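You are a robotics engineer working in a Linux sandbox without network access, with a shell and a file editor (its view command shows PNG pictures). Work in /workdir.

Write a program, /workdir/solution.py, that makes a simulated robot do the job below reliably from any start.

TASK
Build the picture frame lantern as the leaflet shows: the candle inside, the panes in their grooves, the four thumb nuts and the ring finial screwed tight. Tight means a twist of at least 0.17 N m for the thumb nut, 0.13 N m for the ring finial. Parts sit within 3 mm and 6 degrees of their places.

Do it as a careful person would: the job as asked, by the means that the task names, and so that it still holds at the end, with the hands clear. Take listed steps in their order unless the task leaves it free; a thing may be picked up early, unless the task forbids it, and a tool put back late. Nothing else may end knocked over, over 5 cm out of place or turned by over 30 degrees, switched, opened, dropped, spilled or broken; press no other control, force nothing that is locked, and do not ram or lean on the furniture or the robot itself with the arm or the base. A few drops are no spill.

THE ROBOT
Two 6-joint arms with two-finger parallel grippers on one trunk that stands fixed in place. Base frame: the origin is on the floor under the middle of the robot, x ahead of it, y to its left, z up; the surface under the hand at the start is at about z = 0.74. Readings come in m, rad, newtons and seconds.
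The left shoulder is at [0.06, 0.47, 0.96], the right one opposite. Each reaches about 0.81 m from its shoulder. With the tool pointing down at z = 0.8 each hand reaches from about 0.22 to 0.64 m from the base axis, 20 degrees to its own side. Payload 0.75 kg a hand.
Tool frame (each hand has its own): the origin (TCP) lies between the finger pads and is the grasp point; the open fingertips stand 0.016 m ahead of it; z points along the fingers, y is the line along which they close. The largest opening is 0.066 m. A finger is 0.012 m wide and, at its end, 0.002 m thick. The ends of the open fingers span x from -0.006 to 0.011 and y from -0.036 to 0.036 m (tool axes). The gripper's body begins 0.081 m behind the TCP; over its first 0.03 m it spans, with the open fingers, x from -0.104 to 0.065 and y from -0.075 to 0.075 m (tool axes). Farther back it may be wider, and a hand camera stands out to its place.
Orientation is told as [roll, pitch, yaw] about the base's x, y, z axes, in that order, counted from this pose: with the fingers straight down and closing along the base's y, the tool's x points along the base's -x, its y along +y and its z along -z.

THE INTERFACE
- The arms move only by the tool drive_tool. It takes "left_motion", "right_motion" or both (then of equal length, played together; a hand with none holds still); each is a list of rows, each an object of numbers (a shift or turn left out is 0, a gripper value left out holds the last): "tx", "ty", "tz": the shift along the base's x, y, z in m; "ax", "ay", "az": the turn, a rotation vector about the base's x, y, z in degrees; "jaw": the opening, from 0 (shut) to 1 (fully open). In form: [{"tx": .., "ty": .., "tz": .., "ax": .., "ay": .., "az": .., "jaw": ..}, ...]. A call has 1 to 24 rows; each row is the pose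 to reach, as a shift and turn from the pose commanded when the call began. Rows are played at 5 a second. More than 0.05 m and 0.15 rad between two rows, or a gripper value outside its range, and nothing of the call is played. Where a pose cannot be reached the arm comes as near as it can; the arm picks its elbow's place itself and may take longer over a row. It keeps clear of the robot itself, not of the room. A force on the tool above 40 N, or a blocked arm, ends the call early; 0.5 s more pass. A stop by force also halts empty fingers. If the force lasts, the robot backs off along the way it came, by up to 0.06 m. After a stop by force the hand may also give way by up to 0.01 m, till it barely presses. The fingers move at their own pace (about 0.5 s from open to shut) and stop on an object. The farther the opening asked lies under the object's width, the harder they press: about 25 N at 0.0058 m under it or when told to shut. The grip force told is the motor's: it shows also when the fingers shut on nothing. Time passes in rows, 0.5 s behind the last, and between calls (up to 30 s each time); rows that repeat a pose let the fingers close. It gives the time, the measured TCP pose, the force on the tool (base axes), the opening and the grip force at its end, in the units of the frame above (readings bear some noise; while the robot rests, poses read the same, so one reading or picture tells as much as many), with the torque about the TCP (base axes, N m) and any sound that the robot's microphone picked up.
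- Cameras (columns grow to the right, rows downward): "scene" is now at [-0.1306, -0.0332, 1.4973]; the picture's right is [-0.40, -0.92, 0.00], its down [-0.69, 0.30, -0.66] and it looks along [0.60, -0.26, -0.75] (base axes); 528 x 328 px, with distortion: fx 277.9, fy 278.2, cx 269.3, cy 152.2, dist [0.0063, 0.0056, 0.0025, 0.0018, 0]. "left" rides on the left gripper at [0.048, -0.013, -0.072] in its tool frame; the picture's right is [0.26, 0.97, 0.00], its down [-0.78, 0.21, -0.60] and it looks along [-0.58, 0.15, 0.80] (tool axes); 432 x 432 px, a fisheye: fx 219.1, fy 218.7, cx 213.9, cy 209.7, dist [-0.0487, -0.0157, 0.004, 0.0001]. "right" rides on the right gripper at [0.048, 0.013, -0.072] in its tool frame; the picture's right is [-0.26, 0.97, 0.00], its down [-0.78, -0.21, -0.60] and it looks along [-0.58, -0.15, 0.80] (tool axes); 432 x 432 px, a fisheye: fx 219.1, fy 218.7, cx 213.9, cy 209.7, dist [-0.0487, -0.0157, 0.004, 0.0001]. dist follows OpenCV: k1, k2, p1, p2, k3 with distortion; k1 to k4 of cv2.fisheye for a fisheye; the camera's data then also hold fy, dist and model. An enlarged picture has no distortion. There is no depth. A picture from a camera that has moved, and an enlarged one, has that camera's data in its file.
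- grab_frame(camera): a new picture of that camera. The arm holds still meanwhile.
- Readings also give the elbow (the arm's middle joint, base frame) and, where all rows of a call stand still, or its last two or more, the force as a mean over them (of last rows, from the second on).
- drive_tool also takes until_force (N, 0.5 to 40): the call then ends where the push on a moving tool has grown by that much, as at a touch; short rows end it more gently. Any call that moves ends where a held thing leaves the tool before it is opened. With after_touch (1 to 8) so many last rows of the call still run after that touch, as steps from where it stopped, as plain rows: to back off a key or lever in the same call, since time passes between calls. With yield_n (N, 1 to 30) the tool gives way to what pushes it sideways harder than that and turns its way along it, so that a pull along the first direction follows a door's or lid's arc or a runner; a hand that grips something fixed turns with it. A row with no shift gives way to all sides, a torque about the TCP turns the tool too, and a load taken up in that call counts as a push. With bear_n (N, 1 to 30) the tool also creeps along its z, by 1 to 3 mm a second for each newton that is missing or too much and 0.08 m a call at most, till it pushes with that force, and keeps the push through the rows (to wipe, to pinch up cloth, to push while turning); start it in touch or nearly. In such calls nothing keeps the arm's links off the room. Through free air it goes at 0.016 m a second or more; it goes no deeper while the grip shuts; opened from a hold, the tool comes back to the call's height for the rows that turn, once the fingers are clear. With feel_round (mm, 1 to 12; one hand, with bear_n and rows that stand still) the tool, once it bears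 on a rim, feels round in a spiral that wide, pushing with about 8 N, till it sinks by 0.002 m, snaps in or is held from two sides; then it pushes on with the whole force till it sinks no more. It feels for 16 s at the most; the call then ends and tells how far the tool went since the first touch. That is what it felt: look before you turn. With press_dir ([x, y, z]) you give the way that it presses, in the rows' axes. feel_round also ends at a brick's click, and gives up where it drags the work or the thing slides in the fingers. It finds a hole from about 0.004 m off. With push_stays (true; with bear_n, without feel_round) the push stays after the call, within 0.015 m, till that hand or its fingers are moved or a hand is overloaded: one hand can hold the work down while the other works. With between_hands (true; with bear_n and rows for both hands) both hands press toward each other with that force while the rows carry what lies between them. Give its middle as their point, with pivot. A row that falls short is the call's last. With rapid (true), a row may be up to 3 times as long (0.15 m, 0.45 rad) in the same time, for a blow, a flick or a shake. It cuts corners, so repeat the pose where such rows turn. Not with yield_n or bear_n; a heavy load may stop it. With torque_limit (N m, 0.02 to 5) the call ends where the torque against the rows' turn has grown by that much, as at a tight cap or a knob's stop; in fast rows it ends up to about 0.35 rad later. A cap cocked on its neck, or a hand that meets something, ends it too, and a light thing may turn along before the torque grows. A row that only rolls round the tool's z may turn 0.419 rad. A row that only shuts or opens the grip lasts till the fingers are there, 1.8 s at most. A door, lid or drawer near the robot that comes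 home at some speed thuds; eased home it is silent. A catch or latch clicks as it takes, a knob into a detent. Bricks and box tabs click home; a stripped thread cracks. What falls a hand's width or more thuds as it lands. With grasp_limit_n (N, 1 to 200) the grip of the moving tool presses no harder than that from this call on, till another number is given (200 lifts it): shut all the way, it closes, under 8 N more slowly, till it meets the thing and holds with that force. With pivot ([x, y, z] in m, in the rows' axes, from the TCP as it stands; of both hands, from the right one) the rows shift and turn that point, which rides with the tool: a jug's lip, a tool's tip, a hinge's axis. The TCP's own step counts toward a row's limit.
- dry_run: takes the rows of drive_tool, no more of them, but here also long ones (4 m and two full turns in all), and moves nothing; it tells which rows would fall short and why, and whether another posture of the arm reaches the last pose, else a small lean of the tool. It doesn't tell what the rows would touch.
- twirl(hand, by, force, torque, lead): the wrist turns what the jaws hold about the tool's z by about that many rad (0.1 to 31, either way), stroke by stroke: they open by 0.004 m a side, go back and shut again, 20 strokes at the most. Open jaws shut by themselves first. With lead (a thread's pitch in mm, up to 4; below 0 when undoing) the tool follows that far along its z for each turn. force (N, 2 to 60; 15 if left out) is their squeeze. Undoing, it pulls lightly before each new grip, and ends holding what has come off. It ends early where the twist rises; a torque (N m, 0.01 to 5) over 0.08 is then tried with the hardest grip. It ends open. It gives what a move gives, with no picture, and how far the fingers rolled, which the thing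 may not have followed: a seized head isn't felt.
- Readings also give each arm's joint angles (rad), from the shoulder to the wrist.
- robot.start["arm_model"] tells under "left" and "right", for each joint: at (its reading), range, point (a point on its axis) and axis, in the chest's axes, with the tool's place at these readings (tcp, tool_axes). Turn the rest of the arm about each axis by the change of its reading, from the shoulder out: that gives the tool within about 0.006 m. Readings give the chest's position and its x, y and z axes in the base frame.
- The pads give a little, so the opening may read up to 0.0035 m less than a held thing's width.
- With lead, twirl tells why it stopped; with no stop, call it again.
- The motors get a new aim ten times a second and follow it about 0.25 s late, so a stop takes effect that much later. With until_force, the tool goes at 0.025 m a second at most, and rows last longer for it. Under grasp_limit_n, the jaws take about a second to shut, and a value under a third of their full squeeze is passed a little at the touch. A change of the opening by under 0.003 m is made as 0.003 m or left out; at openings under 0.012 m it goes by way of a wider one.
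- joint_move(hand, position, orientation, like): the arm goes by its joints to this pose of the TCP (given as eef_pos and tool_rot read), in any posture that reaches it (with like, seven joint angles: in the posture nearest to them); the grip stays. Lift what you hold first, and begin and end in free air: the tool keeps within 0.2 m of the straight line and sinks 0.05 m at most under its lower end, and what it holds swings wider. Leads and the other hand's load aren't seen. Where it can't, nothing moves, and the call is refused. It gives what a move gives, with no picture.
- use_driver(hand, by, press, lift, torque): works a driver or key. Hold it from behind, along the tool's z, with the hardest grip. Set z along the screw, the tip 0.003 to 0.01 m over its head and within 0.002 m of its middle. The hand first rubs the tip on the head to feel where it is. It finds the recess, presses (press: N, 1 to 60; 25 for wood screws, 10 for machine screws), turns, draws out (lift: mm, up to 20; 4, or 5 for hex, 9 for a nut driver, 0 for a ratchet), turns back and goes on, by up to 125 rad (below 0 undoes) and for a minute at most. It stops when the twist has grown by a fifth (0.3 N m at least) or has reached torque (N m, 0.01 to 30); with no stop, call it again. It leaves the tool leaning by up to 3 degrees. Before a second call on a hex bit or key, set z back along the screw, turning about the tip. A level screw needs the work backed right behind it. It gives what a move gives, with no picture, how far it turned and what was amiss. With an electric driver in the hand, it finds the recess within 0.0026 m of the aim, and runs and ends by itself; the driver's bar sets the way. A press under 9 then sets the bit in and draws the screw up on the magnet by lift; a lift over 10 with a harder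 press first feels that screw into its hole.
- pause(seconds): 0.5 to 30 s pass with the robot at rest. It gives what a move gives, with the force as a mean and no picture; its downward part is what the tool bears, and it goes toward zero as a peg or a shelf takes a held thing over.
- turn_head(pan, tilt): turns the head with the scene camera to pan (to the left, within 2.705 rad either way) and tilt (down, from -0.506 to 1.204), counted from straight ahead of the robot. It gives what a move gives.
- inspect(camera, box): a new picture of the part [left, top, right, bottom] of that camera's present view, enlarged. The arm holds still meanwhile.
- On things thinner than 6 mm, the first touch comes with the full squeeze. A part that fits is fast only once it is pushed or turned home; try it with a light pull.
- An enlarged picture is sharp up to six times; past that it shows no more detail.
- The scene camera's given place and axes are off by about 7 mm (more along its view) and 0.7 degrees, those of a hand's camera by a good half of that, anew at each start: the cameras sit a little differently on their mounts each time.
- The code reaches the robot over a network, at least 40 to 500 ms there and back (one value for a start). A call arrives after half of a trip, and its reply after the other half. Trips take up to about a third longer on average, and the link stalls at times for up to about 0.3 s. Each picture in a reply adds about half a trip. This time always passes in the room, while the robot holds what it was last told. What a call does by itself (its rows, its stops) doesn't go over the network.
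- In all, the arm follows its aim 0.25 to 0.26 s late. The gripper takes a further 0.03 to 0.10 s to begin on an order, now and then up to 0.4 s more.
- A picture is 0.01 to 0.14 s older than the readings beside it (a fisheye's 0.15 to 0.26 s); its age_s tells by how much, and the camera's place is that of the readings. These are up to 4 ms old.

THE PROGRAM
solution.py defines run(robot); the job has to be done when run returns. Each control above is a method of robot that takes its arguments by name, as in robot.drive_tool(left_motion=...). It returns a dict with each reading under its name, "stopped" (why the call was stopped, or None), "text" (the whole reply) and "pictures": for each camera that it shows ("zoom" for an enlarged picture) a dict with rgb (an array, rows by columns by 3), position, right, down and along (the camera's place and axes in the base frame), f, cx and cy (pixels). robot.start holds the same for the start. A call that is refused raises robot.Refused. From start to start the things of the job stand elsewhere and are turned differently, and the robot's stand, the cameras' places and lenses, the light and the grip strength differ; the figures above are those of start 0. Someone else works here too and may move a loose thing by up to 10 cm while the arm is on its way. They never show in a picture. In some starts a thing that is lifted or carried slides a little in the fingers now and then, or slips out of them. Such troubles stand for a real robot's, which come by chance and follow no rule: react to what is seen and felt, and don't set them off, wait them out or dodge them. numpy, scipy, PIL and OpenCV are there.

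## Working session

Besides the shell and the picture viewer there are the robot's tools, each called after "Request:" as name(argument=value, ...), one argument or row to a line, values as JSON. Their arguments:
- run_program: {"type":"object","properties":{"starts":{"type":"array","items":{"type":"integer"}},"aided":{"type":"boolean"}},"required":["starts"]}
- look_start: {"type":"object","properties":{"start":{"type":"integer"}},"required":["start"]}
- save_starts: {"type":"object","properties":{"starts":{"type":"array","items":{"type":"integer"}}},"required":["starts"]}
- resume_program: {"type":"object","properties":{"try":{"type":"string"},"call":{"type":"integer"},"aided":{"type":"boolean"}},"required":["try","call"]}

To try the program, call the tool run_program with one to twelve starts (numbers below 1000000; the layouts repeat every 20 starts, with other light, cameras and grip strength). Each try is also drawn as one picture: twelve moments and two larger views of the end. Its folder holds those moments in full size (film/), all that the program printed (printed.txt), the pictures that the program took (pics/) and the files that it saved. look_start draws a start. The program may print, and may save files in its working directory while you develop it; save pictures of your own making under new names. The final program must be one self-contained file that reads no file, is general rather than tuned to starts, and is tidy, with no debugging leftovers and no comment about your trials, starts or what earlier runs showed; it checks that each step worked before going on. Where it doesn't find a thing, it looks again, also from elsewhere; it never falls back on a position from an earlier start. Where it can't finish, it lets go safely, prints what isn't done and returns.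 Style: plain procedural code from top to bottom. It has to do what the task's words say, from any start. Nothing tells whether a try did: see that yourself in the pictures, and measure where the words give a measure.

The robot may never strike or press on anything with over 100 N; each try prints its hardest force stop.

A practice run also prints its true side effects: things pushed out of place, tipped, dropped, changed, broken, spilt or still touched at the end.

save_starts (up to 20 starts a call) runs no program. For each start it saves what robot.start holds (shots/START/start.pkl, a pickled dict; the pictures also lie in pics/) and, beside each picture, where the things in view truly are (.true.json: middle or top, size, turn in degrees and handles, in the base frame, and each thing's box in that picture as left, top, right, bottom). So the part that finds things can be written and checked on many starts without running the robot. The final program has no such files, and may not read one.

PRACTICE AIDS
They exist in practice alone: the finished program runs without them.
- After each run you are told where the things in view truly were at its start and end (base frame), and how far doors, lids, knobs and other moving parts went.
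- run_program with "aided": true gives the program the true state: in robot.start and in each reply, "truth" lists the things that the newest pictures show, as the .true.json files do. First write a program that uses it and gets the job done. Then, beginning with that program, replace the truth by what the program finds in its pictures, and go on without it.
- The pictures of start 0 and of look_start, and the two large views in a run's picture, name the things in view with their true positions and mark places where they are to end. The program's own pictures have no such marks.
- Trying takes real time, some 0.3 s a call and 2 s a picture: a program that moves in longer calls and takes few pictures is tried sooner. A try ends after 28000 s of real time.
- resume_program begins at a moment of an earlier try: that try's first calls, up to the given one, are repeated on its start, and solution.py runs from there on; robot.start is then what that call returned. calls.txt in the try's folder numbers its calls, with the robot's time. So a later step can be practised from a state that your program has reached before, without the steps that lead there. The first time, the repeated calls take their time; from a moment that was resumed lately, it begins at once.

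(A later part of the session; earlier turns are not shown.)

```bash
cd /workdir; cat src/50_plan.py
```

```text
# ---------------------------------------------------------------- room for the hands

STRETCH = 0.594  # the farthest that the wrist is taken from the shoulder
STEEPEST = 56 * DEG  # the most that a hand leans
TRUNK = 0.175  # how far ahead the robot's own body reaches
GRIPPER_BODY = np.r_[oblong(169, 64, -81, (-19.5, 0)), oblong(54, 150, -111)] * MM
MAT = 6 * MM  # the mat's thickness
SLANT = 0.02  # how far an open hand comes in the plane of its pads


def lowest(form, pose):
    return apply(pose, form.corners)[:, 2].min()


def highest(form, pose):
    return apply(pose, form.corners)[:, 2].max()


def clear_height(held):
    return 0.03 + max((highest(part.kind.form, part.pose) for part in known(held)), default=TABLE + 0.15)


def inside(points, form, pose, margin):
    local = apply(inverse(pose), points)
    near = (abs(local - form.middle) < form.half + margin).all(-1)
    near[near] = np.any([(local[near] @ planes[:, :3].T + planes[:, 3] < margin).all(1) for planes in form.solids], 0)
    return near


def ground(points):
    """The height of the mat or the table under the points."""
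    local, corners = apply(inverse(S.grid), points)[..., :2], apply(inverse(S.grid), S.mat)[:, :2]
    return S.grid[2, 3] - MAT * ((local < corners.min(0) - 2 * MM) | (local > corners.max(0) + 2 * MM)).any(-1)


def chart(parts):
    """Makes a chart, with cells of 1 mm, of how high the parts stand."""
    low, high = S.mat.min(0) - 0.15, S.mat.max(0) + 0.15
    cells = np.stack(np.meshgrid(np.arange(low[0], high[0], MM), np.arange(low[1], high[1], MM), 0, indexing="ij"), -1)
    heights = ground(cells[:, :, 0])
    for part in parts:
        for hull, planes in zip(part.kind.bulk.hulls, part.kind.bulk.solids):
            planes, index = planes @ inverse(part.pose), ((apply(part.pose, hull) - low) / MM).astype(int).clip(0)
            window = tuple(slice(index[:, axis].min(), index[:, axis].max() + 2) for axis in (0, 1))
            outside, upward = cells[window][:, :, 0] @ planes[:, :3].T + planes[:, 3], planes[:, 2] > 1e-6
            top = (-outside[..., upward] / planes[upward, 2]).min(-1)
            covered = (outside + top[..., None] * planes[:, 2] < 0.3 * MM).all(-1)
            heights[window] = np.maximum(heights[window], top * covered)
    S.chart = SimpleNamespace(low=low, heights=heights.astype(np.float32), grown={})


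def clearance(points, form, margin):
    """How far points of a shape are above the chart, grown by margin. The palm also shuns what is behind the mat."""
    if margin not in S.chart.grown:
        width = 2 * int(np.ceil(margin / MM)) + 1
        disc = cv2.getStructuringElement(cv2.MORPH_ELLIPSE, (width, width))
        S.chart.grown[margin] = cv2.dilate(S.chart.heights, disc) + margin
    index = [((points[..., axis] - S.chart.low[axis]) / MM + 0.5).astype(np.int32) for axis in (0, 1)]
    heights = S.chart.grown[margin].ravel()[np.ravel_multi_index(index, S.chart.heights.shape, "clip")]
    if form is PALM:
        heights = np.maximum(heights, TABLE + (points[..., 0] - S.mat[:, 0].max() - 0.02) / 0.15)
    return points[..., 2] - heights


def collides(shapes, part=None):
    """At which of many poses shapes meet what is on the chart or, if one is given, a part."""
    free = np.arange(len(shapes[0][1]))
    for share, (form, poses, margin) in product(range(8), shapes):
        points = placed(skin(form)[share::8], poses[free])
        meets = inside(points, part.kind.bulk, part.pose, margin) if part else clearance(points, form, margin) < 0
        free = free[~meets.any(1)]
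    return ~np.isin(np.arange(len(poses)), free)


def open_hands(tools, openings):
    return hand_shapes(tools, openings, 0.4 * MM)[:2] + [(PALM, tools, 5 * MM)]


def drawn_in(arm, tools):
    """Tool poses, shifted toward the shoulder where the arm could not reach them."""
    wrists = tools[..., :3, 3] - HAND * tools[..., :3, 2] - apply(stand(arm), arm.pivots[1])
    excess = (norm(wrists[..., :2]) - np.sqrt((STRETCH ** 2 - wrists[..., 2] ** 2).clip(0))).clip(0)
    return moved(tools, -excess[..., None] * unit(wrists * [1, 1, 0]))


def lifted(tools, height, slanting):
    """Tool poses raised by height, for the first slanting in the plane of the pads."""
    slant = Z - tools[..., :3, 1] * tools[..., 2, 1:2]
    return moved(tools, (slant / slant[..., 2:] - Z) * min(height, slanting) + height * Z)


def column(arm, tool, rise, spacing=0.015, slanting=0.0):
    """The tool poses on the way up from tool."""
    heights = np.linspace(0, max(rise, 0), int(max(rise, 0) / spacing) + 2)
    return [drawn_in(arm, lifted(tool, height, slanting)) for height in heights]


def leaning(tools):
    return np.arccos(np.clip(-tools[..., 2, 2], -1, 1))


def strain(arm, tools, straight_up):
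    """The cost of tool poses from which the hand has to go straight up so far; inf where that is out of reach."""
    (joints, stretch), (raised, farther) = postures(arm, tools), postures(arm, moved(tools, straight_up * Z))
    stretch, both = np.maximum(stretch, farther), np.array([joints, raised])
    within = ((both > arm.limits[:, 0] + [0, 0.1, 0, 0.35, 0, 0.35])
              & (both < arm.limits[:, 1] - [0, 0.1, 0.3, 0.35, 0.15, 0.35])).all((0, 2))
    within &= (stretch < STRETCH) & (both[..., 4].min(0) > 0.3)
    within &= (placed(GRIPPER_BODY, tools)[..., 0].min(1) > TRUNK) | (tools[:, 2, 3] > 0.9)
    yaw = abs(np.arctan2(-tools[:, 1, 0], -tools[:, 0, 0]))
    awkward = (stretch - 0.565).clip(0) / 0.008 + 2 * (abs(joints[:, 3]) - 1).clip(0)
    return np.where(within, leaning(tools) / (10 * DEG) + 0.3 * yaw + awkward, np.inf)


def has_room(arm, part, poses, grips, openings):
    """Whether the open hand can come down to each of many grips on a part, and lift the part."""
    tools, free = poses @ grips, np.ones(len(poses), bool)
    rises = clear_height(part) - placed(CUBE * part.kind.form.half + part.kind.form.middle, poses)[..., 2].min(1)
    last = np.full((len(poses), 2), np.inf)
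    for height in np.r_[0, 0.01, np.arange(SLANT, 0.2, 0.015)]:
        upward = lifted(tools, height, SLANT)
        steps = drawn_in(arm, upward)
        fresh = free & (height < rises + SLANT) & (norm(steps[:, :2, 3] - last) > 2 * MM)
        free[fresh], last[fresh] = ~collides(open_hands(steps[fresh], openings[fresh])), steps[fresh, :2, 3]
        fresh &= free & (norm(steps[:, :2, 3] - upward[:, :2, 3]) > MM) & (poses[:, 2, 2] > 0.998)
        free[fresh] = ~collides([(part.kind.bulk, steps[fresh] @ inverse(grips[fresh]), 8 * MM)])
    return free


def free_spots(view, part):
    """Places on the mat with room for a part."""
    form, step = part.kind.form, 4 * MM
    x, y = np.meshgrid(*(np.arange(S.mat[:, axis].min() - 0.01, S.mat[:, axis].max() + 0.01, step) for axis in (0, 1)))
    points = np.stack([x, y, np.full(x.shape, S.grid[2, 3])], -1)
    edge_slopes(view)
    bare = is_blue(view.plain)
    if part.kind.rack is None:
        bare |= ndimage.binary_dilation(silhouette(view, form, part.pose), iterations=3)
    bare = ndimage.binary_closing(bare, iterations=2)[nearest_pixels(view, points)]
    room = ndimage.distance_transform_cdt(bare) * step
    return points[::2, ::2][room[::2, ::2] > abs(form.corners[:, :2]).max() + 0.008]


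# ---------------------------------------------------------------- planning how a part gets to its place

BITE = 11 * MM  # how far ahead of the TCP the fingertips hold a thing
SPARE = 16 * MM  # how much wider than a part the fingers open


def flipped(form, pose):
    return pose @ shift(*form.middle) @ spin(np.pi, Y) @ shift(*-form.middle)


def alike(part_kind, pose):
    """The poses that cannot be told from a pose."""
    poses = [pose, flipped(part_kind.form, pose)] if part_kind.reversible and tilt(pose) > 2.5 * DEG else [pose]
    angles = np.arange(0, 2 * np.pi - 1e-6, part_kind.period or 15 * DEG)
    return np.array([one @ spin(angle) for one in poses for angle in angles])


def way_to_hold(place, grip, opening, cost, tool=None):
    """grip: the tool's pose in the part's frame; tool: that pose as the hand comes, if the part then swings in line."""
    return SimpleNamespace(
        place=place, grip=grip, tool=grip if tool is None else tool, swings=tool is not None, cost=place.cost + cost,
        opening=min(opening, OPEN), release=min(opening if tool is None else place.width + 0.01, OPEN))


def pinches(place):
    for lean, shy, spare in product(np.arange(-place.scope, place.scope + 1e-6, 5 * DEG), (0, 3 * MM), (SPARE, 7 * MM)):
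        grip = place.pose @ spin(lean, Y) @ shift(z=BITE + shy) @ FINGERS_DOWN
        yield way_to_hold(place, grip, place.width + spare, shy / MM + (SPARE - spare) / (2 * MM))


def skew_pinches(part_kind, place):
    """The hand comes askew, to keep clear of something, but no finger may pass the end of a long part."""
    leans = np.arange(-place.scope, place.scope + 1e-6, 10 * DEG)
    yaws = np.array([0, -20, 20, -40, 40] if part_kind in (POST, CANDLE) else [0]) * DEG
    overhang = part_kind.form.half[2] - abs(place.pose[2, 3] - part_kind.form.middle[2]) - 4 * MM
    yaws = yaws[place.width / 2 * np.tan(abs(yaws)) <= max(overhang, 0)]
    for lean, roll, yaw in product(leans, np.arange(-30, 31, 10) * DEG, yaws):
        pads, skew = place.pose @ spin(lean, Y), spin(roll, X) @ spin(yaw)
        opening = place.width / skew[1, 1] + 0.014 * (np.tan(abs(roll)) + np.tan(abs(yaw))) + 6 * MM
        for shy in (0, 3 * MM) if roll or yaw else ():
            ahead = shift(z=BITE + shy) @ FINGERS_DOWN
            cost = 4 + shy / MM + abs(roll) / (5 * DEG) + abs(yaw) / (10 * DEG)
            yield way_to_hold(place, pads @ ahead, opening, cost, pads @ skew @ ahead)


def scoops(place):
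    """For a pane that lies too flat to be pinched: one finger goes under its edge."""
    for lean, slope, depth in product(np.arange(-30, 31, 15) * DEG, np.arange(10, 51, 10) * DEG, (0.012, 0.007)):
        edge, ahead = place.pose @ shift(z=8 * MM) @ spin(lean, Y), shift(z=0.016 - depth) @ FINGERS_DOWN
        rise, cost = depth * np.tan(slope), 4 + (0.012 - depth) / MM + (slope + abs(lean)) / (8 * DEG)
        for side in (1, -1):
            tool = edge @ spin(side * slope, X) @ shift(y=-side * rise / 2) @ ahead
            yield way_to_hold(place, edge @ ahead, rise + place.width / np.cos(slope) + 7 * MM, cost, tool)


def ways_to_hold(part_kind, askew=False):
    """The ways to hold a part in which the hand comes square to it, or those in which it comes askew."""
    if askew not in part_kind.ways:
        ways = [way for place in part_kind.holds for way in (
            pinches(place) if not askew else scoops(place) if part_kind is PANE else skew_pinches(part_kind, place))]
        hands = open_hands(np.array([way.tool for way in ways]), np.array([way.opening for way in ways]))
        widths = np.array([way.place.width for way in ways])
        hands += hand_shapes(np.array([way.grip for way in ways]), widths + 3 * MM, 0)[:2]
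        hindered = collides(hands, SimpleNamespace(kind=part_kind, pose=np.eye(4)))
        part_kind.ways[askew] = [ways[number] for number in np.flatnonzero(~hindered)]
    return part_kind.ways[askew]


def access(arm, part, poses, ways, straight_up, taking=False, steepest=STEEPEST):
    """For each way to hold a part: the least cost of putting or taking it at any of some poses, and that pose."""
    grips = np.array([way.tool if taking else way.grip for way in ways]).reshape(-1, 4, 4)
    openings = np.array([way.opening if taking else way.release for way in ways])
    costs = np.full((len(poses), len(ways)), np.inf)
    where, how = np.nonzero(-poses[:, 2, :3] @ grips[:, :3, 2].T > np.cos(steepest + 0.02))
    costs[where, how] = strain(arm, poses[where] @ grips[how], straight_up)
    where, how = np.nonzero(costs < np.inf)
    costs[where, how] += np.where(has_room(arm, part, poses[where], grips[how], openings[how]), 0, np.inf)
    return costs.min(0), poses[costs.argmin(0)]


def resting(form, spot, rotation):
    """The pose of a turned shape whose middle is over a spot and whose lowest point is at its height."""
    middle = apply(rotation, form.middle)
    return shift(*spot - [*middle[:2], lowest(form, rotation)]) @ rotation


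def rests(part, spot, holder):
    """How a part can be left at a spot, upright or on its side, and the poses in which the hand may let it go."""
    form, rights = part.kind.form, part.kind.rights * (tilt(part.pose) > 45 * DEG)
    tilts = [spin(side * rights, axis) for side in (1, -1) for axis in (X, Y)] if rights else []
    step = 360 if holder else 90 if part.kind is CROWN else 45
    turns = [spin(yaw) for yaw in np.arange(0, (part.kind.period or DEG) - 1e-6, step * DEG)]
    for lying in part.kind.lies if tilt(part.pose) > 2.5 * DEG else []:
        period = 1 if tilt(lying) > 3 else 180 if part.kind.reversible else 360
        turns += [spin(yaw * DEG) @ lying for yaw in range(0, period, step)]
    for rotation in turns:
        pose = resting(form, spot[:3, 3], frame(spot[:3, :3]) @ rotation)
        poses = list(alike(part.kind, pose))
        if tilt(pose) < DEG:
            poses += [resting(form, spot[:3, 3], lean @ frame(one[:3, :3])) for one in poses for lean in tilts]
        on_mat = ground(apply(pose, form.corners)).min() == S.grid[2, 3]
        if holder or on_mat and not collides([(form, moved(pose[None], 7 * MM * Z), 6 * MM)])[0]:
            entry = 0.032 if holder else 0.022
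            yield SimpleNamespace(pose=pose, puts=np.array(poses), holder=holder, entry=entry, takes=None, routes={})


def lay_bys(part):
    """Where a part may be left for a while, the handiest first: for each place a list of rests."""
    if part.kind is PANE:
        holders = [other for other in known() if other.kind is HOLDER]
        holders.sort(key=lambda holder: norm(holder.pose[:3, 3] - part.pose[:3, 3]))
        return [list(rests(part, holder.pose, holder)) for holder in holders
                if not collides([(PANE.bulk, moved(holder.pose[None], 0.025 * Z), 4 * MM)])[0]]
    spots, chosen = free_spots(S.overview, part), []
    cost = norm(spots - part.pose[:3, 3]) + norm(spots - the(BASE).pose[:3, 3])
    for arm in (min(S.arms, key=lambda arm: norm(arm.pivots[1] - part.pose[:3, 3])), S.builder):
        cost += 6 * (abs(norm(spots[:, :2] - arm.pivots[1][:2]) - 0.43) - 0.09).clip(0)
    for spot in spots[np.argsort(cost)]:
        apart = all(norm(spot - other) > 0.025 + 0.004 * len(chosen) for other in chosen)
        if apart and len(chosen) < 16 and spot[0] > S.mat[:, 0].min() + 0.035:
            chosen.append(spot)
    return [list(rests(part, shift(*spot) @ spin(heading(S.grid)), None)) for spot in chosen]


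def takings(part, pose, askew, straight_up):
    """The ways in which either arm can take a part at pose, each with its arm, cost and source."""
    ways = ways_to_hold(part.kind, askew)
    return [amended(way, cost=way.cost + cost, source=source, arm=arm) for arm in S.arms
            for way, cost, source in zip(ways, *access(arm, part, alike(part.kind, pose), ways, straight_up, True))
            if cost < np.inf]


def best_move(part, ways, costs, targets, rest):
    """Of ways to take a part, with what each costs from there on, the cheapest that does not graze it; or None."""
    for number in np.argsort(costs + [way.cost for way in ways]):
        way = ways[number]
        if costs[number] == np.inf:
            return None
        tools = np.array(column(way.arm, way.source @ way.tool, 0.06, 5 * MM, SLANT))
        if not collides(open_hands(tools, way.opening), SimpleNamespace(kind=part.kind, pose=way.source)).any():
            return amended(way, cost=way.cost + costs[number], target=targets[number], rest=rest)
    return None


def endings(part, step, ways):
    """Of some ways to hold a part, those in which the building arm can put it in its place, each with its target."""
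    ways = [way for way in ways if not step.twist or way.place is part.kind.holds[0]]
    costs, targets = access(S.builder, part, alike(part.kind, step.support.pose @ step.pose), ways, step.entry + 0.012,
                            steepest=0 if step.twist else 30 * DEG)
    return [amended(way, cost=way.cost + cost, target=target)
            for way, cost, target in zip(ways, costs, targets) if cost < np.inf]


def route(part, step, takes, stops, hops):
    """The first move of a route on which a part, taken in one of some ways, gets to its place; or None.

    It rests hops times on the way, at one of the stops, each time nearer to upright.
    """
    if not hops:
        ways = endings(part, step, [way for way in takes if way.arm is S.builder])
        return best_move(part, ways, np.zeros(len(ways)), [way.target for way in ways], None)
    moves = []
    for arm in S.arms:
        ways, found = [way for way in takes if way.arm is arm], 0
        for stop in stops if ways else []:
            for rest in stop:
                later = [other for other in stop if tilt(other.pose) < tilt(rest.pose) - DEG]
                if rest.routes.get(hops, later or hops == 1):
                    costs, targets = access(arm, part, rest.puts, ways, rest.entry)
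                    if costs.min() < np.inf and hops not in rest.routes:
                        rest.takes = rest.takes or takings(part, rest.pose, False, 0.03)
                        rest.routes[hops] = route(part, step, rest.takes, [later], hops - 1)
                if rest.routes.get(hops):
                    costs += rest.routes[hops].cost + 3 * (abs(targets[:, 2, 2] - rest.pose[2, 2]) > 1e-3) + found
                    moves += filter(None, [best_move(part, ways, costs, targets, rest)])
            found += any(move.arm is arm for move in moves)
            if found == (3 if hops == 1 else 1):
                break
    return min(moves, key=lambda move: move.cost, default=None)
```

```bash
cd /workdir; cat src/60_hand.py
```

```text
# ---------------------------------------------------------------- moving a hand

HOVER = 3.5 * MM  # the gap at which a part is lined up over its place
DROP = 10 * MM  # the length of a short descent
BERTH = 0.07  # how far from its middle a part is carried round the closed lantern
FIRM_GRIP, HARDEST_GRIP = 15, 200
RUN_UP = np.array([5, 8, 8, -10, 8, 10]) * 1e-3


def way_up(arm, tool, spacing=0.015):
    """The tool poses from tool up to where the hand and what it holds pass over everything."""
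    low = apply(tool, 0.016 * Z)[2]
    if arm.held is not None:
        low = min(low, lowest(arm.held.kind.form, tool @ inverse(arm.grip)))
    return column(arm, tool, clear_height(arm.held) - low, spacing)


def joint_path(arm, poses, joints):
    path = []
    for pose in poses:
        joints = solve_joints(arm, pose, joints)
        if joints is None:
            raise Trouble("a pose is out of reach")
        path.append(joints)
    return path


def rise(arm):
    poses = way_up(arm, tool_pose(arm))
    if poses[-1][2, 3] - poses[0][2, 3] > 4 * MM:
        move(arm, joint_path(arm, poses[1:], arm.joints))


def travel(arm, goal, jaw=None):
    """Goes up, over everything, and down to goal."""
    rise(arm)
    joints = reach(arm, goal)
    if joints is None:
        raise Trouble("a pose is out of reach")
    move(arm, joint_path(arm, way_up(arm, goal), joints)[::-1], jaw)


def safe_height(arm, tool):
    """How low the tool can safely carry its part at the place and in the turn of a pose."""
    height, ceiling = S.grid[2, 3], way_up(arm, shift(z=S.grid[2, 3] - tool[2, 3]) @ tool)[-1][2, 3]
    for _ in range(3):
        pose = drawn_in(arm, shift(z=height - tool[2, 3]) @ tool)
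        shapes = hand_shapes(pose, arm.opening, 0.012) + [(arm.held.kind.bulk, pose @ inverse(arm.grip), 0.012)]
        room = min(clearance(apply(place, skin(form)), form, margin).min() for form, place, margin in shapes)
        height = min(height + max(0.016 - room, 0), ceiling)
    return height


def carry(arm, goal):
    """Takes the held part to goal, no higher than need be and round the lantern's open top, in case it falls."""
    start, end, centre = tool_pose(arm), reach(arm, goal), the(BASE).pose[:2, 3]
    if end is None:
        raise Trouble("a pose is out of reach")
    line = np.linspace(start[:2, 3], goal[:2, 3], 200) - centre
    berth = min(BERTH * the(CROWN).built, *norm(line[[0, -1]]))
    line = centre + unit(line) * np.maximum(norm(line), berth)[:, None]
    length = np.r_[0, np.cumsum(norm(np.diff(line, axis=0)))]
    count = int(max(length[-1] / 0.015, abs(end - arm.joints).max() / 0.12)) + 2
    stations = np.array([tool_pose(arm, joints) for joints in np.linspace(arm.joints, end, count)])
    for axis in (0, 1):
        stations[:, axis, 3] = np.interp(np.linspace(0, length[-1], count), length, line[:, axis])
    chart(known(arm.held))
    heights = np.array([safe_height(arm, tool) for tool in stations])
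    heights[[0, -1]] = np.maximum(heights[[0, -1]], [start[2, 3], goal[2, 3]])
    apart = abs(np.subtract.outer(*[np.linspace(0, length[-1], count)] * 2))
    heights = (heights - 2.5 * (apart - 0.016).clip(0)).max(1)
    stations[:, 2, 3] = np.minimum(np.maximum.accumulate(heights), np.maximum.accumulate(heights[::-1])[::-1])
    poses = (column(arm, start, stations[0, 2, 3] - start[2, 3])[1:] + [drawn_in(arm, tool) for tool in stations[1:-1]]
             + column(arm, goal, stations[-1, 2, 3] - goal[2, 3])[::-1])
    note("carry", arm.held.kind.name, np.array([lowest(arm.held.kind.form, pose @ inverse(arm.grip)) - S.grid[2, 3] for pose in stations[::2]]) * 1000)
    move(arm, joint_path(arm, poses, arm.joints))
    check_hold(arm)


def withdraw(arm):
    rise(arm)
    park(arm)


def swoop(arm, goal, height):
    """Comes down on goal from a height above it, and gives the side from which each joint arrived.

    Small steps make the joints stick and jump. A brisk descent, with a run-up also for the joints that
    it hardly turns, lands in the same place each time.
    """
    poses = column(arm, goal, height, 5.5 * MM, SLANT * (arm.held is None))
    path = np.array(joint_path(arm, poses[::-1], arm.joints))
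    total = path[-1] - path[0]
    ways = np.where(abs(total) < 0.25 * abs(RUN_UP) * height / DROP, np.sign(RUN_UP), np.sign(total))
    run_up = ways * np.maximum(abs(RUN_UP) - ways * total * min(DROP / height, 1), 0)
    path[:2] -= np.outer([1, 0.5], run_up)
    back = path[0] - arm.joints
    top = np.where(abs(back) < 1e-3, arm.aim, aim_for(arm, path[0], np.sign(back)))
    count = int(max(norm(gap(tool_pose(arm, top), tool_pose(arm, arm.aim)) / [0.015, 0.015, 0.015, 0.1, 0.1, 0.1]), 1))
    aims = [*np.linspace(arm.aim, top, count + 1)[1:], top, *(aim_for(arm, joints, ways) for joints in path)]
    for first in range(0, len(aims), 23):
        if not drive(arm, aims[first:first + 23] + aims[first:first + 23][-1:]):
            raise Trouble(f"the {arm.name} arm was stopped on its way")
    return ways


def settle(arm, goal, tip, within, level, height=DROP):
    """Comes down on goal until a point in the tool's frame lands there, within so much sideways and level in height."""
    for attempt in range(4):
        learn_sag(arm, swoop(arm, goal, DROP if attempt else height))
        miss, ease = gap(goal @ shift(*tip), tool_pose(arm) @ shift(*tip)), 1 + attempt / 4
        note("settle", attempt, miss * 1000, arm.sag * 1000)
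        if norm(miss[:2]) < within * ease and abs(miss[2]) < level * ease and norm(miss[3:]) < 0.02 * ease:
            return


def set_jaw(arm, opening, **options):
    drive(arm, [arm.aim] * 3, opening, **options)


def unload(arm):
    """Lets the arm stop pushing on what it touches."""
    drive(arm, [aim_for(arm, arm.joints)])


# ---------------------------------------------------------------- measuring parts

def sights(arm, parts, scene=True):
    """Close pictures of parts, from the arm's camera and the scene camera, with what hides them."""
    points = np.concatenate([apply(part.pose, part.kind.form.corners) for part in parts])
    points = np.r_[points + 5 * MM, points - 5 * MM]
    views = [(close_up(arm, points), in_the_way(parts, arm))]
    return views + [(close_up(None, points), in_the_way(parts))] if scene else views


def refit(part, views, doubt, about=None):
    doubt = doubt * [1, 1, 1, 1, 1, 1 if part.kind.period else 1e-3]
    fit = fit_shape(views, part.kind.form, part.pose, doubt, about)
    note("fit", part.kind.name, fit.shares, gap(fit.pose, part.pose) * 1000)
    shot(part.kind.name, views, part.kind.form, fit.pose)
    return fit


def check_hold(arm):
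    """Makes sure that the hand still holds its part."""
    if not -4.5 * MM < arm.opening - arm.width < 2.5 * MM or arm.opening < 0.7 * MM:
        lose_hold(arm)


def fit_in_hand(views, form, pose, pads):
    """Fits a held shape, which may have slid down between the pads and swung about them."""
    fit = fit_shape(views, form, pose, np.r_[0.4 * MM, 0.2 * MM, 0.3 * MM, np.array([0.4, 0.8, 0.4]) * DEG], pads)
    doubt, down = np.r_[2.5 * MM, 0.4 * MM, 3.3 * MM, np.array([1, 4, 1]) * DEG], unit(pads[2, :3] * [-1, 0, -1])
    slides = [pads @ shift(*down * slide * MM) @ spin(swing * DEG, Y) @ inverse(pads)
              for slide in np.arange(0, min(25, 1500 * form.radius), 8) for swing in (0, -10, 10)]
    slid = max((fit_shape(views, form, slide @ pose, doubt, pads) for slide in slides),
               key=lambda slid: slid.share * min(slid.count / max(fit.count, 30), 1))
    return slid if slid.share * min(slid.count / max(fit.count, 30), 1) > fit.share + 0.04 and fit.count else fit


def measure_grip(arm):
    """Measures how the part sits in the hand."""
    check_hold(arm)
    look(arm)
    part, tool = arm.held, tool_pose(arm)
    for _ in range(3):
        before = part.pose = tool @ inverse(arm.grip)
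        views = sights(arm, [part])
        fit = fit_in_hand(views, part.kind.form, before, tool @ shift(z=BITE))
        note("in hand", part.kind.name, fit.shares, fit.count, gap(fit.pose, before) * 1000)
        shot(part.kind.name, views, part.kind.form, fit.pose)
        if fit.count > 30 and fit.share < 0.25:
            raise Trouble(f"the {part.kind.name} sits askew in the hand")
        part.pose, arm.grip = fit.pose, inverse(fit.pose) @ tool
        if norm(gap(fit.pose, before)[:3]) < 4 * MM:
            return


# ---------------------------------------------------------------- taking and putting

def is_level(part):
    return tilt(part.pose) < 2.5 * DEG


def locate(arm, part):
    """Measures a loose part from close by. From afar, a part that stands higher looks like one that stands farther."""
    views, fits, guess, level = sights(arm, [part]), [], part.pose, is_level(part)
    sight = part.pose[:3, 3] - S.scene.pose[:3, 3]
    doubt = spread(2.5, 1.0 if len(part.heights) > 1 else 0.3, 0.6, 3) if level else spread(1.5, 1.5, 1.5, 1.5)
    doubt[3] = 2.5 * DEG if part.kind is PANE else doubt[3]
    for height in part.heights if level else [guess[2, 3]]:
        part.pose = shift(*sight * (height - guess[2, 3]) / sight[2]) @ guess
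        fits.append(refit(part, views, doubt, part.pose))
    fit = max(fits, key=lambda fit: fit.shares[0])
    if fit.shares[0] < 0.25 or fit.shares.max() < 0.35:
        part.lost = True
        raise Trouble(f"the {part.kind.name} is not where it was")
    part.pose = upright(fit.pose) if level else fit.pose


def scoop_up(arm, way, lying):
    """Lifts the edge of a pane on one finger, about its far edge, until the pane is in line with the fingers."""
    tool = tool_pose(arm)
    pads, swing = apply(tool, BITE * Z), gap(tool @ inverse(way.grip), lying)[3:]
    corners = apply(lying, PANE.bulk.corners)
    hinge = corners[np.argsort(norm(corners - pads))[-4:]].mean(0)
    poses = [moved(tool, (turn(swing * share) - np.eye(3)) @ (pads - hinge)) for share in (0.25, 0.5, 0.75, 1)]
    move(arm, joint_path(arm, [drawn_in(arm, pose) for pose in poses], arm.joints), pace=0.3)


def take_askew(arm, part, way):
    """Takes a part that is not in line with the fingers, and lifts it until it can swing in line."""
    lying = part.pose
    if part.kind is PANE:
        scoop_up(arm, way, lying)
    set_jaw(arm, 0, grasp_limit_n=HARDEST_GRIP)
    note("askew", part.kind.name, arm.opening * 1000, arm.squeeze, arm.force)
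    sunk = lowest(part.kind.bulk, lying) - lowest(part.kind.bulk, tool_pose(arm) @ inverse(way.grip))
    follow(arm, joint_path(arm, column(arm, tool_pose(arm), max(sunk, 0) + 0.01)[1:], arm.joints), pace=0.4)


def pick(part, way):
    arm, form, pads = way.arm, part.kind.form, BITE * Z
    part.pose = upright(way.source) if is_level(part) else way.source
    above = max(highest(form, part.pose) - apply(part.pose @ way.tool, pads)[2], 0) + 0.02
    travel(arm, column(arm, part.pose @ way.tool, above, slanting=SLANT)[-1], way.opening)
    view = look(arm)
    if view.seen is not None:
        learn_from(arm, view.seen)
    locate(arm, part)
    goal, standing, level = part.pose @ way.tool, part.pose, is_level(part)
    top = column(arm, goal, above, slanting=SLANT)[-1]
    if norm(gap(top @ shift(*pads), tool_pose(arm) @ shift(*pads))[:3]) > 3 * MM:
        move(arm, straight(arm, top))
    leeway = np.clip(0.12 * (apply(goal, pads)[2] - lowest(form, standing)), 0.9 * MM, 2 * MM)
    settle(arm, goal, pads, MM, leeway, above)
    if way.swings:
        take_askew(arm, part, way)
    set_jaw(arm, 0, grasp_limit_n=HARDEST_GRIP)
    arm.held, arm.grip, arm.width, arm.release = part, way.grip, way.place.width, way.release
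    part.pose = tool_pose(arm) @ inverse(arm.grip)
    note("closed", part.kind.name, arm.opening * 1000, arm.squeeze)
    check_hold(arm)
    if level and not way.swings:
        look(arm)
        part.pose = standing
        part.pose = refit(part, sights(arm, [part], False), spread(1, 0.15, 0.6, 2)).pose
        arm.grip = inverse(part.pose) @ tool_pose(arm)
        note("grip", gap(inverse(arm.grip), inverse(way.grip)) * 1000)


def height_over(arm, target):
    return (tool_pose(arm) @ inverse(arm.grip))[2, 3] - target[2, 3]


def wiggle(arm, radius):
    """Circles a little while the held part leans lightly on a rim, so that it finds its way in."""
    pose, angles = shift(z=-5 * MM) @ tool_pose(arm), np.arange(20) * np.pi / 4
    poses = [spin(angle)[:3, 0] * radius * (0.5 + 0.033 * angle) for angle in angles] + [np.zeros(3)] * 2
    aims = [solve_joints(arm, shift(*aside) @ pose, arm.joints) for aside in poses]
    drive(arm, [aim_for(arm, joints) for joints in [arm.joints, *aims] if joints is not None])
    note("wiggle", radius * 1000, arm.force)


def lower(arm, target):
    """Lowers the held part into its place and presses on it; tells whether the hand got there."""
    wiggled = False
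    while height_over(arm, target) > 1.2 * MM:
        height = height_over(arm, target)
        goal = max(height - 0.035, 0.01) if height > 0.018 else -3 * MM
        follow(arm, straight(arm, shift(z=goal) @ target @ arm.grip), pace=0.4)
        note("lower", goal * 1000, gap(tool_pose(arm) @ inverse(arm.grip), target) * 1000, arm.force)
        check_hold(arm)
        if height_over(arm, target) > goal + 6 * MM:
            if wiggled:
                return False
            wiggle(arm, 4 * MM)
            wiggled = True
        elif goal < 0:
            break
    return True


def let_go(arm):
    unload(arm)
    arm.held = None
    set_jaw(arm, max(arm.release, arm.opening))
```

```bash
cd /workdir; cat src/75_hunt.py src/80_run.py
```

```text
# ---------------------------------------------------------------- finding a part that has fallen or was moved

CELL = 3 * MM


def viewpoints(centre):
    """Takes the hands to poses from which they see a place from several sides, and yields the arm at each."""
    count = 0
    for arm in sorted(S.arms, key=lambda arm: norm(arm.pivots[1] - centre)):
        mount = camera_mount(arm)
        ray = FINGERS_DOWN[:3, :3] @ mount[:3, :3] @ rays(arm.lens, np.reshape(GRID_BOX, (2, 2)).mean(0))
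        bearing = np.arctan2(*(arm.pivots[1] - centre)[1::-1])
        for side, slope in ((0, 30), (75, 30), (-75, 30), (150, 18), (-150, 18), (0, 0), (40, 42), (-40, 42)):
            sight = -apply(spin(bearing + side * DEG) @ spin(slope * DEG, Y), Z)
            rotation = frame(turn(unit(np.cross(ray, sight)) * np.arccos(ray @ sight))) @ FINGERS_DOWN
            tool = shift(*centre - 0.33 * sight - apply(rotation, mount[:3, 3])) @ rotation
            tool = shift(z=max(clear_height(None) + 0.03 - tool[2, 3], 0)) @ tool
            if count < 4 and strain(arm, tool[None], 0)[0] < np.inf:
                move(arm, [reach(arm, tool)], OPEN)
                count += 1
                yield arm
        park(arm)
        if count > 2:
            return


def find_pushed(view, form, pose, others):
    """The best fit of a square, upright shape that may have been pushed and turned on the mat."""
    maps, guesses = edge_maps(view), []
    shifts = np.array([[x, y, 0] for x in range(-55, 56) for y in range(-55, 56)]) * 2 * MM
    for yaw in np.arange(-44, 45, 2) * DEG:
        scores = edge_score(view, maps, form, pose @ spin(yaw), shifts)
        guesses.append((scores.max(), moved(pose @ spin(yaw), shifts[scores.argmax()])))
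    return max((fit_shape([(view, others)], form, guess, spread(2, 0.03, 0.3, 2))
                for _, guess in sorted(guesses, key=lambda pair: -pair[0])[:8]), key=lambda fit: fit.share)


def check_places(view):
    """Measures the lantern and the racks anew. A loose part that is no longer in its place counts as lost."""
    for parts in [built()] + [[part] for part in known() if not part.built and part.kind is not PEG]:
        form, others = joined(parts) if parts[0].built else parts[0].kind.racked, in_the_way(parts)
        fit = fit_shape([(view, others)], form, parts[0].pose, spread(3, 0.03 if parts[0].built else 0.3, 0.3, 3))
        note("check", parts[0].kind.name, fit.share, gap(fit.pose, parts[0].pose) * 1000)
        if parts[0].built and fit.share < 0.5:
            fit = max(fit, find_pushed(view, form, parts[0].pose, others), key=lambda fit: fit.share)
            note("pushed", fit.share, gap(fit.pose, parts[0].pose) * 1000)
        if parts[0].built and fit.share < 0.3:
            fit = search(view, BASE, [np.eye(4)], known(*parts)) or fit
        if fit.share > 0.3 and (parts[0].built or parts[0].kind not in KINDS):
            carry_along(parts, upright(fit.pose))
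        elif 0 < fit.share < 0.25 and parts[0].kind in KINDS[1:]:
            parts[0].lost = True


def find_news(view, fingers):
    """Notes the edges in a picture that nothing known explains, and for each pixel the odds of an unknown thing."""
    mat = shape(block(S.mat / MM, (S.mat - MAT * Z) / MM))
    maps = edge_maps(view)
    old, taken = np.zeros(maps.shape, bool), ~silhouette(view, mat, np.eye(4))
    for form, pose in [(part.kind.form, part.pose) for part in known()] + [(mat, np.eye(4))]:
        seen, points, _ = visible_edges(view, form, pose, [])
        tangents, length = form.edges[seen, 3:6] @ pose[:3, :3].T, min(form.radius / 14, 0.03)
        for along in np.linspace(-length, length, int(length / MM) + 2):
            old[edge_spots(view, points + along * tangents, tangents)] = True
        taken |= form is not mat and silhouette(view, form, pose)
    blind = view.rgb[..., 2] == 0
    for form, pose, _ in fingers:
        blind |= silhouette(view, form, pose)
    blind = ndimage.maximum_filter(blind, 11)
    view.news = maps * ~ndimage.maximum_filter(old, (3, 5, 5), mode="wrap") * ~blind
    blue = ndimage.binary_closing(is_blue(view.plain), border_value=1)
    strange = ndimage.binary_opening(~blue & ~ndimage.maximum_filter(taken, 5) & ~blind)
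    odds = np.maximum(strange, view.news.max(0)) - ndimage.minimum_filter(blue, 5) * 1.5
    view.odds = np.pad(ndimage.gaussian_filter(ndimage.maximum_filter(odds, 3), 1)[1:-1, 1:-1], 1)


def evidence(views, centre):
    """The odds of an unknown thing in each cell round a place, and the cells."""
    low = np.maximum(centre - 0.17, S.mat.min(0) - [0.02, 0.06, 0.012])
    high = np.minimum(centre + [0.17, 0.17, 0.24], S.mat.max(0) + [0.06, 0.06, 0.25])
    cells = np.stack(np.meshgrid(*map(np.arange, low, high, [CELL] * 3), indexing="ij"), -1)
    odds = np.mean([view.odds[nearest_pixels(view, cells)] for view, _ in views], 0)
    odds[cells[..., 2] < ground(cells) - CELL] = -1
    for part in known():
        near = norm(cells - apply(part.pose, part.kind.form.middle)) < part.kind.form.radius
        odds[near] -= inside(cells[near], part.kind.form, part.pose, -MM)
    return np.pad(odds[1:-1, 1:-1, 1:-1], 1, constant_values=-1), cells


def scatter(form, odds, cells, chance, count):
    """Random poses that put a point of a shape in a likely cell. Half of them stand or lie level."""
    weights = (odds - 0.5 * odds.max()).clip(0).ravel() ** 2
    angles = chance.uniform(0, 2 * np.pi, (count, 3))
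    angles[:, 1] = np.arccos(chance.uniform(-1, 1, count))
    angles[::2, 1:] = chance.integers(0, 4, (count // 2, 2)) * np.pi / 2
    poses = np.tile(np.eye(4), (count, 1, 1))
    poses[:, :3, :3] = Rotation.from_euler("ZYZ", angles).as_matrix()
    spots = cells.reshape(-1, 3)[chance.choice(odds.size, count, p=weights / weights.sum())]
    poses[:, :3, 3] = spots - placed(chance.choice(form.edges[:, :3], (count, 1)), poses)[:, 0]
    return poses


def climb(form, poses, score, chance, sizes, counts):
    """Improves unlike poses by random steps of shrinking size, while fewer and fewer go on; gives the best first."""
    for size, count in zip(np.geomspace(*sizes, 8), np.geomspace(*counts, 8).astype(int)):
        poses = poses[np.argsort(-score(poses, size))]
        extents = (placed(form.corners[::len(form.corners) // 40 | 1], poses) @ CUBE.T).max(1)
        unlike = np.unique(extents // (2 * size + 3 * MM), axis=0, return_index=True)[1]
        poses = poses[np.sort(unlike)[:count]]
        for _ in range(4):
            trials = np.repeat(poses[:, None], int(np.sqrt(counts[0] / count) * 3), 1)
            steps = chance.normal(size=(*trials.shape[:2], 6)) * size * np.repeat([0.6, 0.8 / form.radius], 3)
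            steps[:, 0] = 0
            trials[..., :3, 3] += trials[..., :3, :3] @ form.middle + steps[..., :3]
            turned = turn(steps[..., 3:].reshape(-1, 3)).reshape(len(poses), -1, 3, 3)
            trials[..., :3, :3] = turned @ poses[:, None, :3, :3]
            trials[..., :3, 3] -= trials[..., :3, :3] @ form.middle
            scores = score(trials.reshape(-1, 4, 4), size).reshape(len(poses), -1)
            poses = trials[np.arange(len(poses)), scores.argmax(1)]
    return poses[np.argsort(-score(poses, sizes[1]))]


def find_anywhere(views, form, centre, guesses):
    """The best fit of a shape, near one of the guesses or in any other pose, to what is new in pictures of a place."""
    chance, (odds, cells) = np.random.default_rng(S.hunts), evidence(views, centre)
    edges = chance.permutation(form.edges)[:64]
    soft = ndimage.gaussian_filter(ndimage.maximum_filter(odds, 2), 0.7)
    blurred = {blur: [ndimage.gaussian_filter(ndimage.maximum_filter(view.news, (1, blur, blur)),
                                              (0.5, blur / 2, blur / 2), mode="wrap") for view, _ in views]
               for blur in (1, 3)}

    def filling(poses, size, count=32):
        index = ((placed(edges[:count, :3], poses) - cells[0, 0, 0]) / CELL + 0.5).astype(int)
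        return (soft if size > CELL else odds).ravel()[np.ravel_multi_index(index.T, odds.shape, "clip")].mean(0)

    def matching(poses, size):
        points, tangents, total = placed(edges[:, :3], poses), edges[:, 3:6] @ poses[:, :3, :3].transpose(0, 2, 1), 0
        for (view, _), maps in zip(views, blurred[3 if size > 1.2 * MM else 1]):
            sideways = edges[:, 6:] * unit(np.cross(tangents, points - view.pose[:3, 3]))
            total += maps[edge_spots(view, points + sideways, tangents)].mean(1) / len(views)
        return total + 0.3 * filling(poses, 0)

    poses = np.concatenate([poses[np.argsort(-filling(poses, 1, 16))[:1000]]
                            for poses in (scatter(form, odds, cells, chance, 100000) for _ in range(6))])
    if form.radius > 0.04:
        poses = climb(form, poses, filling, chance, (7 * MM, 2 * MM), (4000, 600))
    poses = climb(form, poses, matching, chance, (3 * MM, 0.5 * MM), (600, 24))
    others = [(part.kind.form, part.pose, 0.5 * MM) for part in known()]
    views = [(view, others + fingers) for view, fingers in views]
    fits = [fit_shape(views, form, pose, spread(1.5, 1.5, 2, 2)) for pose in [*poses, *guesses]]
    for fit in fits:
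        fit.novelty = matching(fit.pose[None], 0)[0]
        fit.merit = fit.share * min(fit.count / 150, 1) * np.sqrt(np.clip(fit.novelty / 0.5, 0, 1.5))
    return max(fits, key=lambda fit: fit.merit)


def confirm(part):
    """Measures a found part in close pictures from several sides, and tells its ends apart."""
    form, views = part.kind.form, []
    for arm in viewpoints(apply(part.pose, form.middle)):
        look(arm)
        views += sights(arm, [part], False)
    views.append((close_up(None, apply(part.pose, form.corners)), in_the_way([part])))
    fits = [fit_shape(views, form, pose, spread(1.5, 1.5, 2, 2)) for pose in (part.pose, flipped(form, part.pose))]
    fit = max(fits, key=lambda fit: (fit.share - 0.3) * fit.count + 15 * fit.pose[2, 2])
    note("CONFIRM", part.kind.name, [((one.share - 0.3) * one.count, one.pose[2, 2]) for one in fits], fit.shares, (apply(fit.pose, form.middle) - [0, 0, S.grid[2, 3]]) * 1000, fit.pose[:3, 2])
    shot("confirm", views, form, fit.pose)
    part.pose = flipped(form, fit.pose) if part.kind.reversible and fit.pose[2, 2] < 0 else fit.pose
    if is_level(part) and abs(part.pose[2, 3] - S.grid[2, 3]) < MM:
        part.pose = shift(z=S.grid[2, 3] - part.pose[2, 3]) @ upright(part.pose)
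    part.heights = [part.pose[2, 3]]
    part.lost = fit.share < (0.3 if part.kind is RING else 0.42)


def hunt(part, seat):
    """Looks for a lost part where it was last and in its seat, then all over the mat."""
    last = apply(part.pose, part.kind.form.middle)
    places = np.linspace(*S.mat[np.argsort(S.mat[:, 1])].reshape(2, 2, 3).mean(1), 9)[1::2]
    guesses = [part.pose, seat @ spin(heading(inverse(seat) @ part.pose)), seat]
    guesses += [holder.pose for holder in known() if holder.kind is HOLDER and part.kind is PANE]
    for centre in [last, *places[np.argsort(norm(places - last))]]:
        centre, S.hunts = np.r_[centre[:2], S.grid[2, 3] + 0.03], S.hunts + 1
        views = [(S.overview, [])] + [(look(arm), hand_shapes(tool_pose(arm), arm.opening, 2 * MM)[:2])
                                      for arm in viewpoints(centre)]
        for view, fingers in views:
            find_news(view, fingers)
        fit = find_anywhere(views, part.kind.form, centre, guesses)
        note("HUNT", part.kind.name, centre * 1000, fit.share, fit.novelty, fit.merit, fit.pose[:3, 3] * 1000, fit.pose[:3, 2])
        keep_views(views, part)
        if fit.merit > (0.24 if part.kind is RING else 0.33):
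            part.pose = fit.pose
            confirm(part)
            if not part.lost:
                return


# ---------------------------------------------------------------- fetching a part

def leave(arm, target, holder):
    """Leaves the held part on the mat or in a holder."""
    part = arm.held
    if holder is None:
        carry(arm, shift(z=0.02) @ target @ arm.grip)
        measure_grip(arm)
        swoop(arm, shift(z=-2 * MM) @ target @ arm.grip, 0.022)
        lower(arm, target)
        target = shift(z=target[2, 3] - part.pose[2, 3]) @ part.pose
    else:
        step = place(PANE, 0, 0, 0, 20, 0.4)
        step.support = holder
        target = insert(arm, step, target)
    let_go(arm)
    form = part.kind.form
    part.pose = target
    if tilt(target) < 45 * DEG:
        part.pose = resting(form, np.r_[apply(target, form.middle)[:2], S.grid[2, 3]], spin(heading(target)))
    part.heights = [part.pose[2, 3]]
    withdraw(arm)


def next_move(part, step):
    """The move that takes a part into its place, or else to a rest on its way there; or None."""
    chart(known(part))
    straight_up = step.entry + 0.012 if norm(gap(part.pose, step.support.pose @ step.pose)[:2]) < 0.01 else 0.03
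    takes, stops = [], []
    for askew, hops in product((False, True), range(4)):
        takes = takes if hops else takings(part, part.pose, askew, straight_up)
        if hops and takes and not stops:
            for arm in S.arms:
                withdraw(arm)
            S.overview = panorama()
            stops = lay_bys(part)
        way = route(part, step, takes, stops, hops)
        if way is not None:
            return way
    return None


def fetch(part, step):
    """Gets a part into the building hand, by way of other places if need be; gives the pose that it is to have."""
    for _ in range(6):
        way = next_move(part, step)
        if way is None:
            break
        note("RELAY" if way.rest else "PLAN", part.kind.name, way.arm.name, way.cost, "askew" * way.swings, way.place.pose[:3, 3] * 1000, way.target[:3, 3], "yaw", heading(way.source @ way.tool @ FINGERS_DOWN) / DEG, heading(way.target @ way.grip @ FINGERS_DOWN) / DEG, "lean", leaning(way.source @ way.tool) / DEG, leaning(way.target @ way.grip) / DEG, "tilt", tilt(way.source) / DEG, tilt(way.target) / DEG, "open", way.opening * 1000)
        pick(part, way)
        if way.rest is None:
            return way.target
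        leave(way.arm, way.target, way.rest.holder)
    raise Trouble(f"the {part.kind.name} cannot be reached")


# ---------------------------------------------------------------- the job

def is_seated(pose, step):
    """Whether a step's part is in its place or, if it is screwed, on its thread."""
    miss = inverse(step.support.pose @ step.pose) @ pose
    askew = abs(wrap(heading(miss), step.kind.period)) if step.kind in (POST, PANE, CROWN, ROOF) else 0
    highest_seat = step.entry - MM if step.twist else 1.8 * MM
    return norm(miss[:2, 3]) < 2.7 * MM and -2 * MM < miss[2, 3] < highest_seat and max(tilt(miss), askew) < 4 * DEG


def check_seat(arm, step, target):
    """Makes sure that a part that was let go is in its place."""
    part = step.part
    part.pose = target
    views = sights(arm, [part])
    fit = refit(part, views, spread(0.7, 1.5, 0.7, 2))
    if fit.share < 0.45 or not is_seated(fit.pose, step):
        offset = inverse(step.support.pose) @ target
        measure_seat(arm, step.support)
        part.pose = step.support.pose @ offset
        fit = refit(part, views, spread(1.5, 1.5, 0.7, 3))
    note("SEATED", part.kind.name, fit.share, gap(fit.pose, target) * 1000)
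    if fit.share < 0.25 or not is_seated(fit.pose, step):
        raise Trouble(f"the {part.kind.name} is not seated")


def install(step):
    """Does a step of the leaflet, from whatever state it is in."""
    arm, step.support = S.builder, the(step.on)
    if step.support.lost:
        raise Trouble(f"the {step.on.name} is not in sight")
    draw_lantern_near()
    if step.part is None:
        step.part = min((part for part in S.parts if part.kind is step.kind and not part.built),
                        key=lambda part: norm(part.pose[:3, 3] - the(BASE).pose[:3, 3]) + part.lost)
    part, target = step.part, step.support.pose @ step.pose
    if part.lost:
        raise Trouble(f"the {part.kind.name} is not in sight")
    if not is_seated(part.pose, step):
        target = fetch(part, step)
        if step.twist:
            target = target @ spin(reach(arm, target @ arm.grip)[5] - UNWOUND)
        checkpoint("fetched")
        target = insert(arm, step, target)
        if not step.twist:
            let_go(arm)
            check_seat(arm, step, target)
    elif step.twist:
        travel(arm, shift(*apply(part.pose, 0.06 * Z)) @ FINGERS_DOWN, 2 * part.kind.form.half[0] + 0.014)
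        look(arm)
        take_anew(arm, part, target, FIRM_GRIP)
    if step.twist:
        checkpoint("screw")
        screw(arm, step, target)
        rise(arm)
        measure_seat(arm, step.support)
        seat = step.support.pose @ step.pose
        part.pose = seat @ spin(heading(inverse(seat) @ part.pose))
        take_over(arm)
    part.built = True
    rise(arm)


def set_up(robot):
    S.robot, S.balance, S.misprint, S.parts, S.hunts = robot, {}, np.zeros((2, 200)), [], 0
    S.arms = [make_arm(name, robot.start) for name in ("left", "right")]
    for step in LEAFLET:
        step.part, step.support, step.twists = None, None, [0, 0]
    for arm in S.arms:
        take_over(arm)
        park(arm)
    survey(find_mat())
    for arm in S.arms:
        calibrate_arm(arm)
        park(arm)
    S.builder = min(S.arms, key=lambda arm: norm(arm.pivots[1] - the(BASE).pose[:3, 3]))


def free_hand(arm, step):
    """Empties a hand and takes it out of the way."""
    take_over(arm)
    if arm.held is None or is_seated(arm.held.pose, step):
        let_go(arm)
        return withdraw(arm)
    part, S.overview = arm.held, panorama()
    chart(known(part))
    holding = SimpleNamespace(grip=arm.grip, release=arm.release)
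    for rest in sorted(sum(lay_bys(part), []), key=lambda rest: tilt(rest.pose) > DEG):
        costs, targets = access(arm, part, moved(rest.puts, 3 * MM * Z), [holding], rest.entry)
        if costs[0] < np.inf:
            return leave(arm, moved(targets[0], -3 * MM * Z), rest.holder)
    raise Trouble(f"there is no room for the {part.kind.name}")


def recover(step):
    """Frees the hands and finds out where everything is."""
    for arm in S.arms:
        free_hand(arm, step)
    if step.part is not None:
        step.part.lost = True
    S.overview = panorama()
    check_places(S.overview)
    for part in [part for part in S.parts if part.lost]:
        hunt(part, step.support.pose @ step.pose)


def run(robot):
    done, troubles = 0, (Trouble, ValueError, robot.Refused)
    try:
        set_up(robot)
        for step in LEAFLET:
            for attempt in range(7):
                try:
                    if attempt:
                        recover(step)
                    install(step)
                    break
                except troubles as trouble:
                    print("Trying again:", trouble)
                    note("TROUBLE", trouble)
            else:
                raise Trouble(f"the {step.kind.name} could not be put in its place")
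            done += 1
            checkpoint(f"step{done}")
        print("The lantern is built.")
        for step in LEAFLET:
            if twist_reached(step) < step.twist:
                print(f"A {step.kind.name} may not be tight: the fingers slipped at {twist_reached(step):.2f} N m.")
    except troubles as trouble:
        print(f"Stopped, as {trouble}. Not done:", ", ".join(step.kind.name for step in LEAFLET[done:]))
    for arm in S.arms:
        try:
            free_hand(arm, LEAFLET[min(done, len(LEAFLET) - 1)])
        except troubles as trouble:
            print(f"The {arm.name} hand is not clear:", trouble)
```

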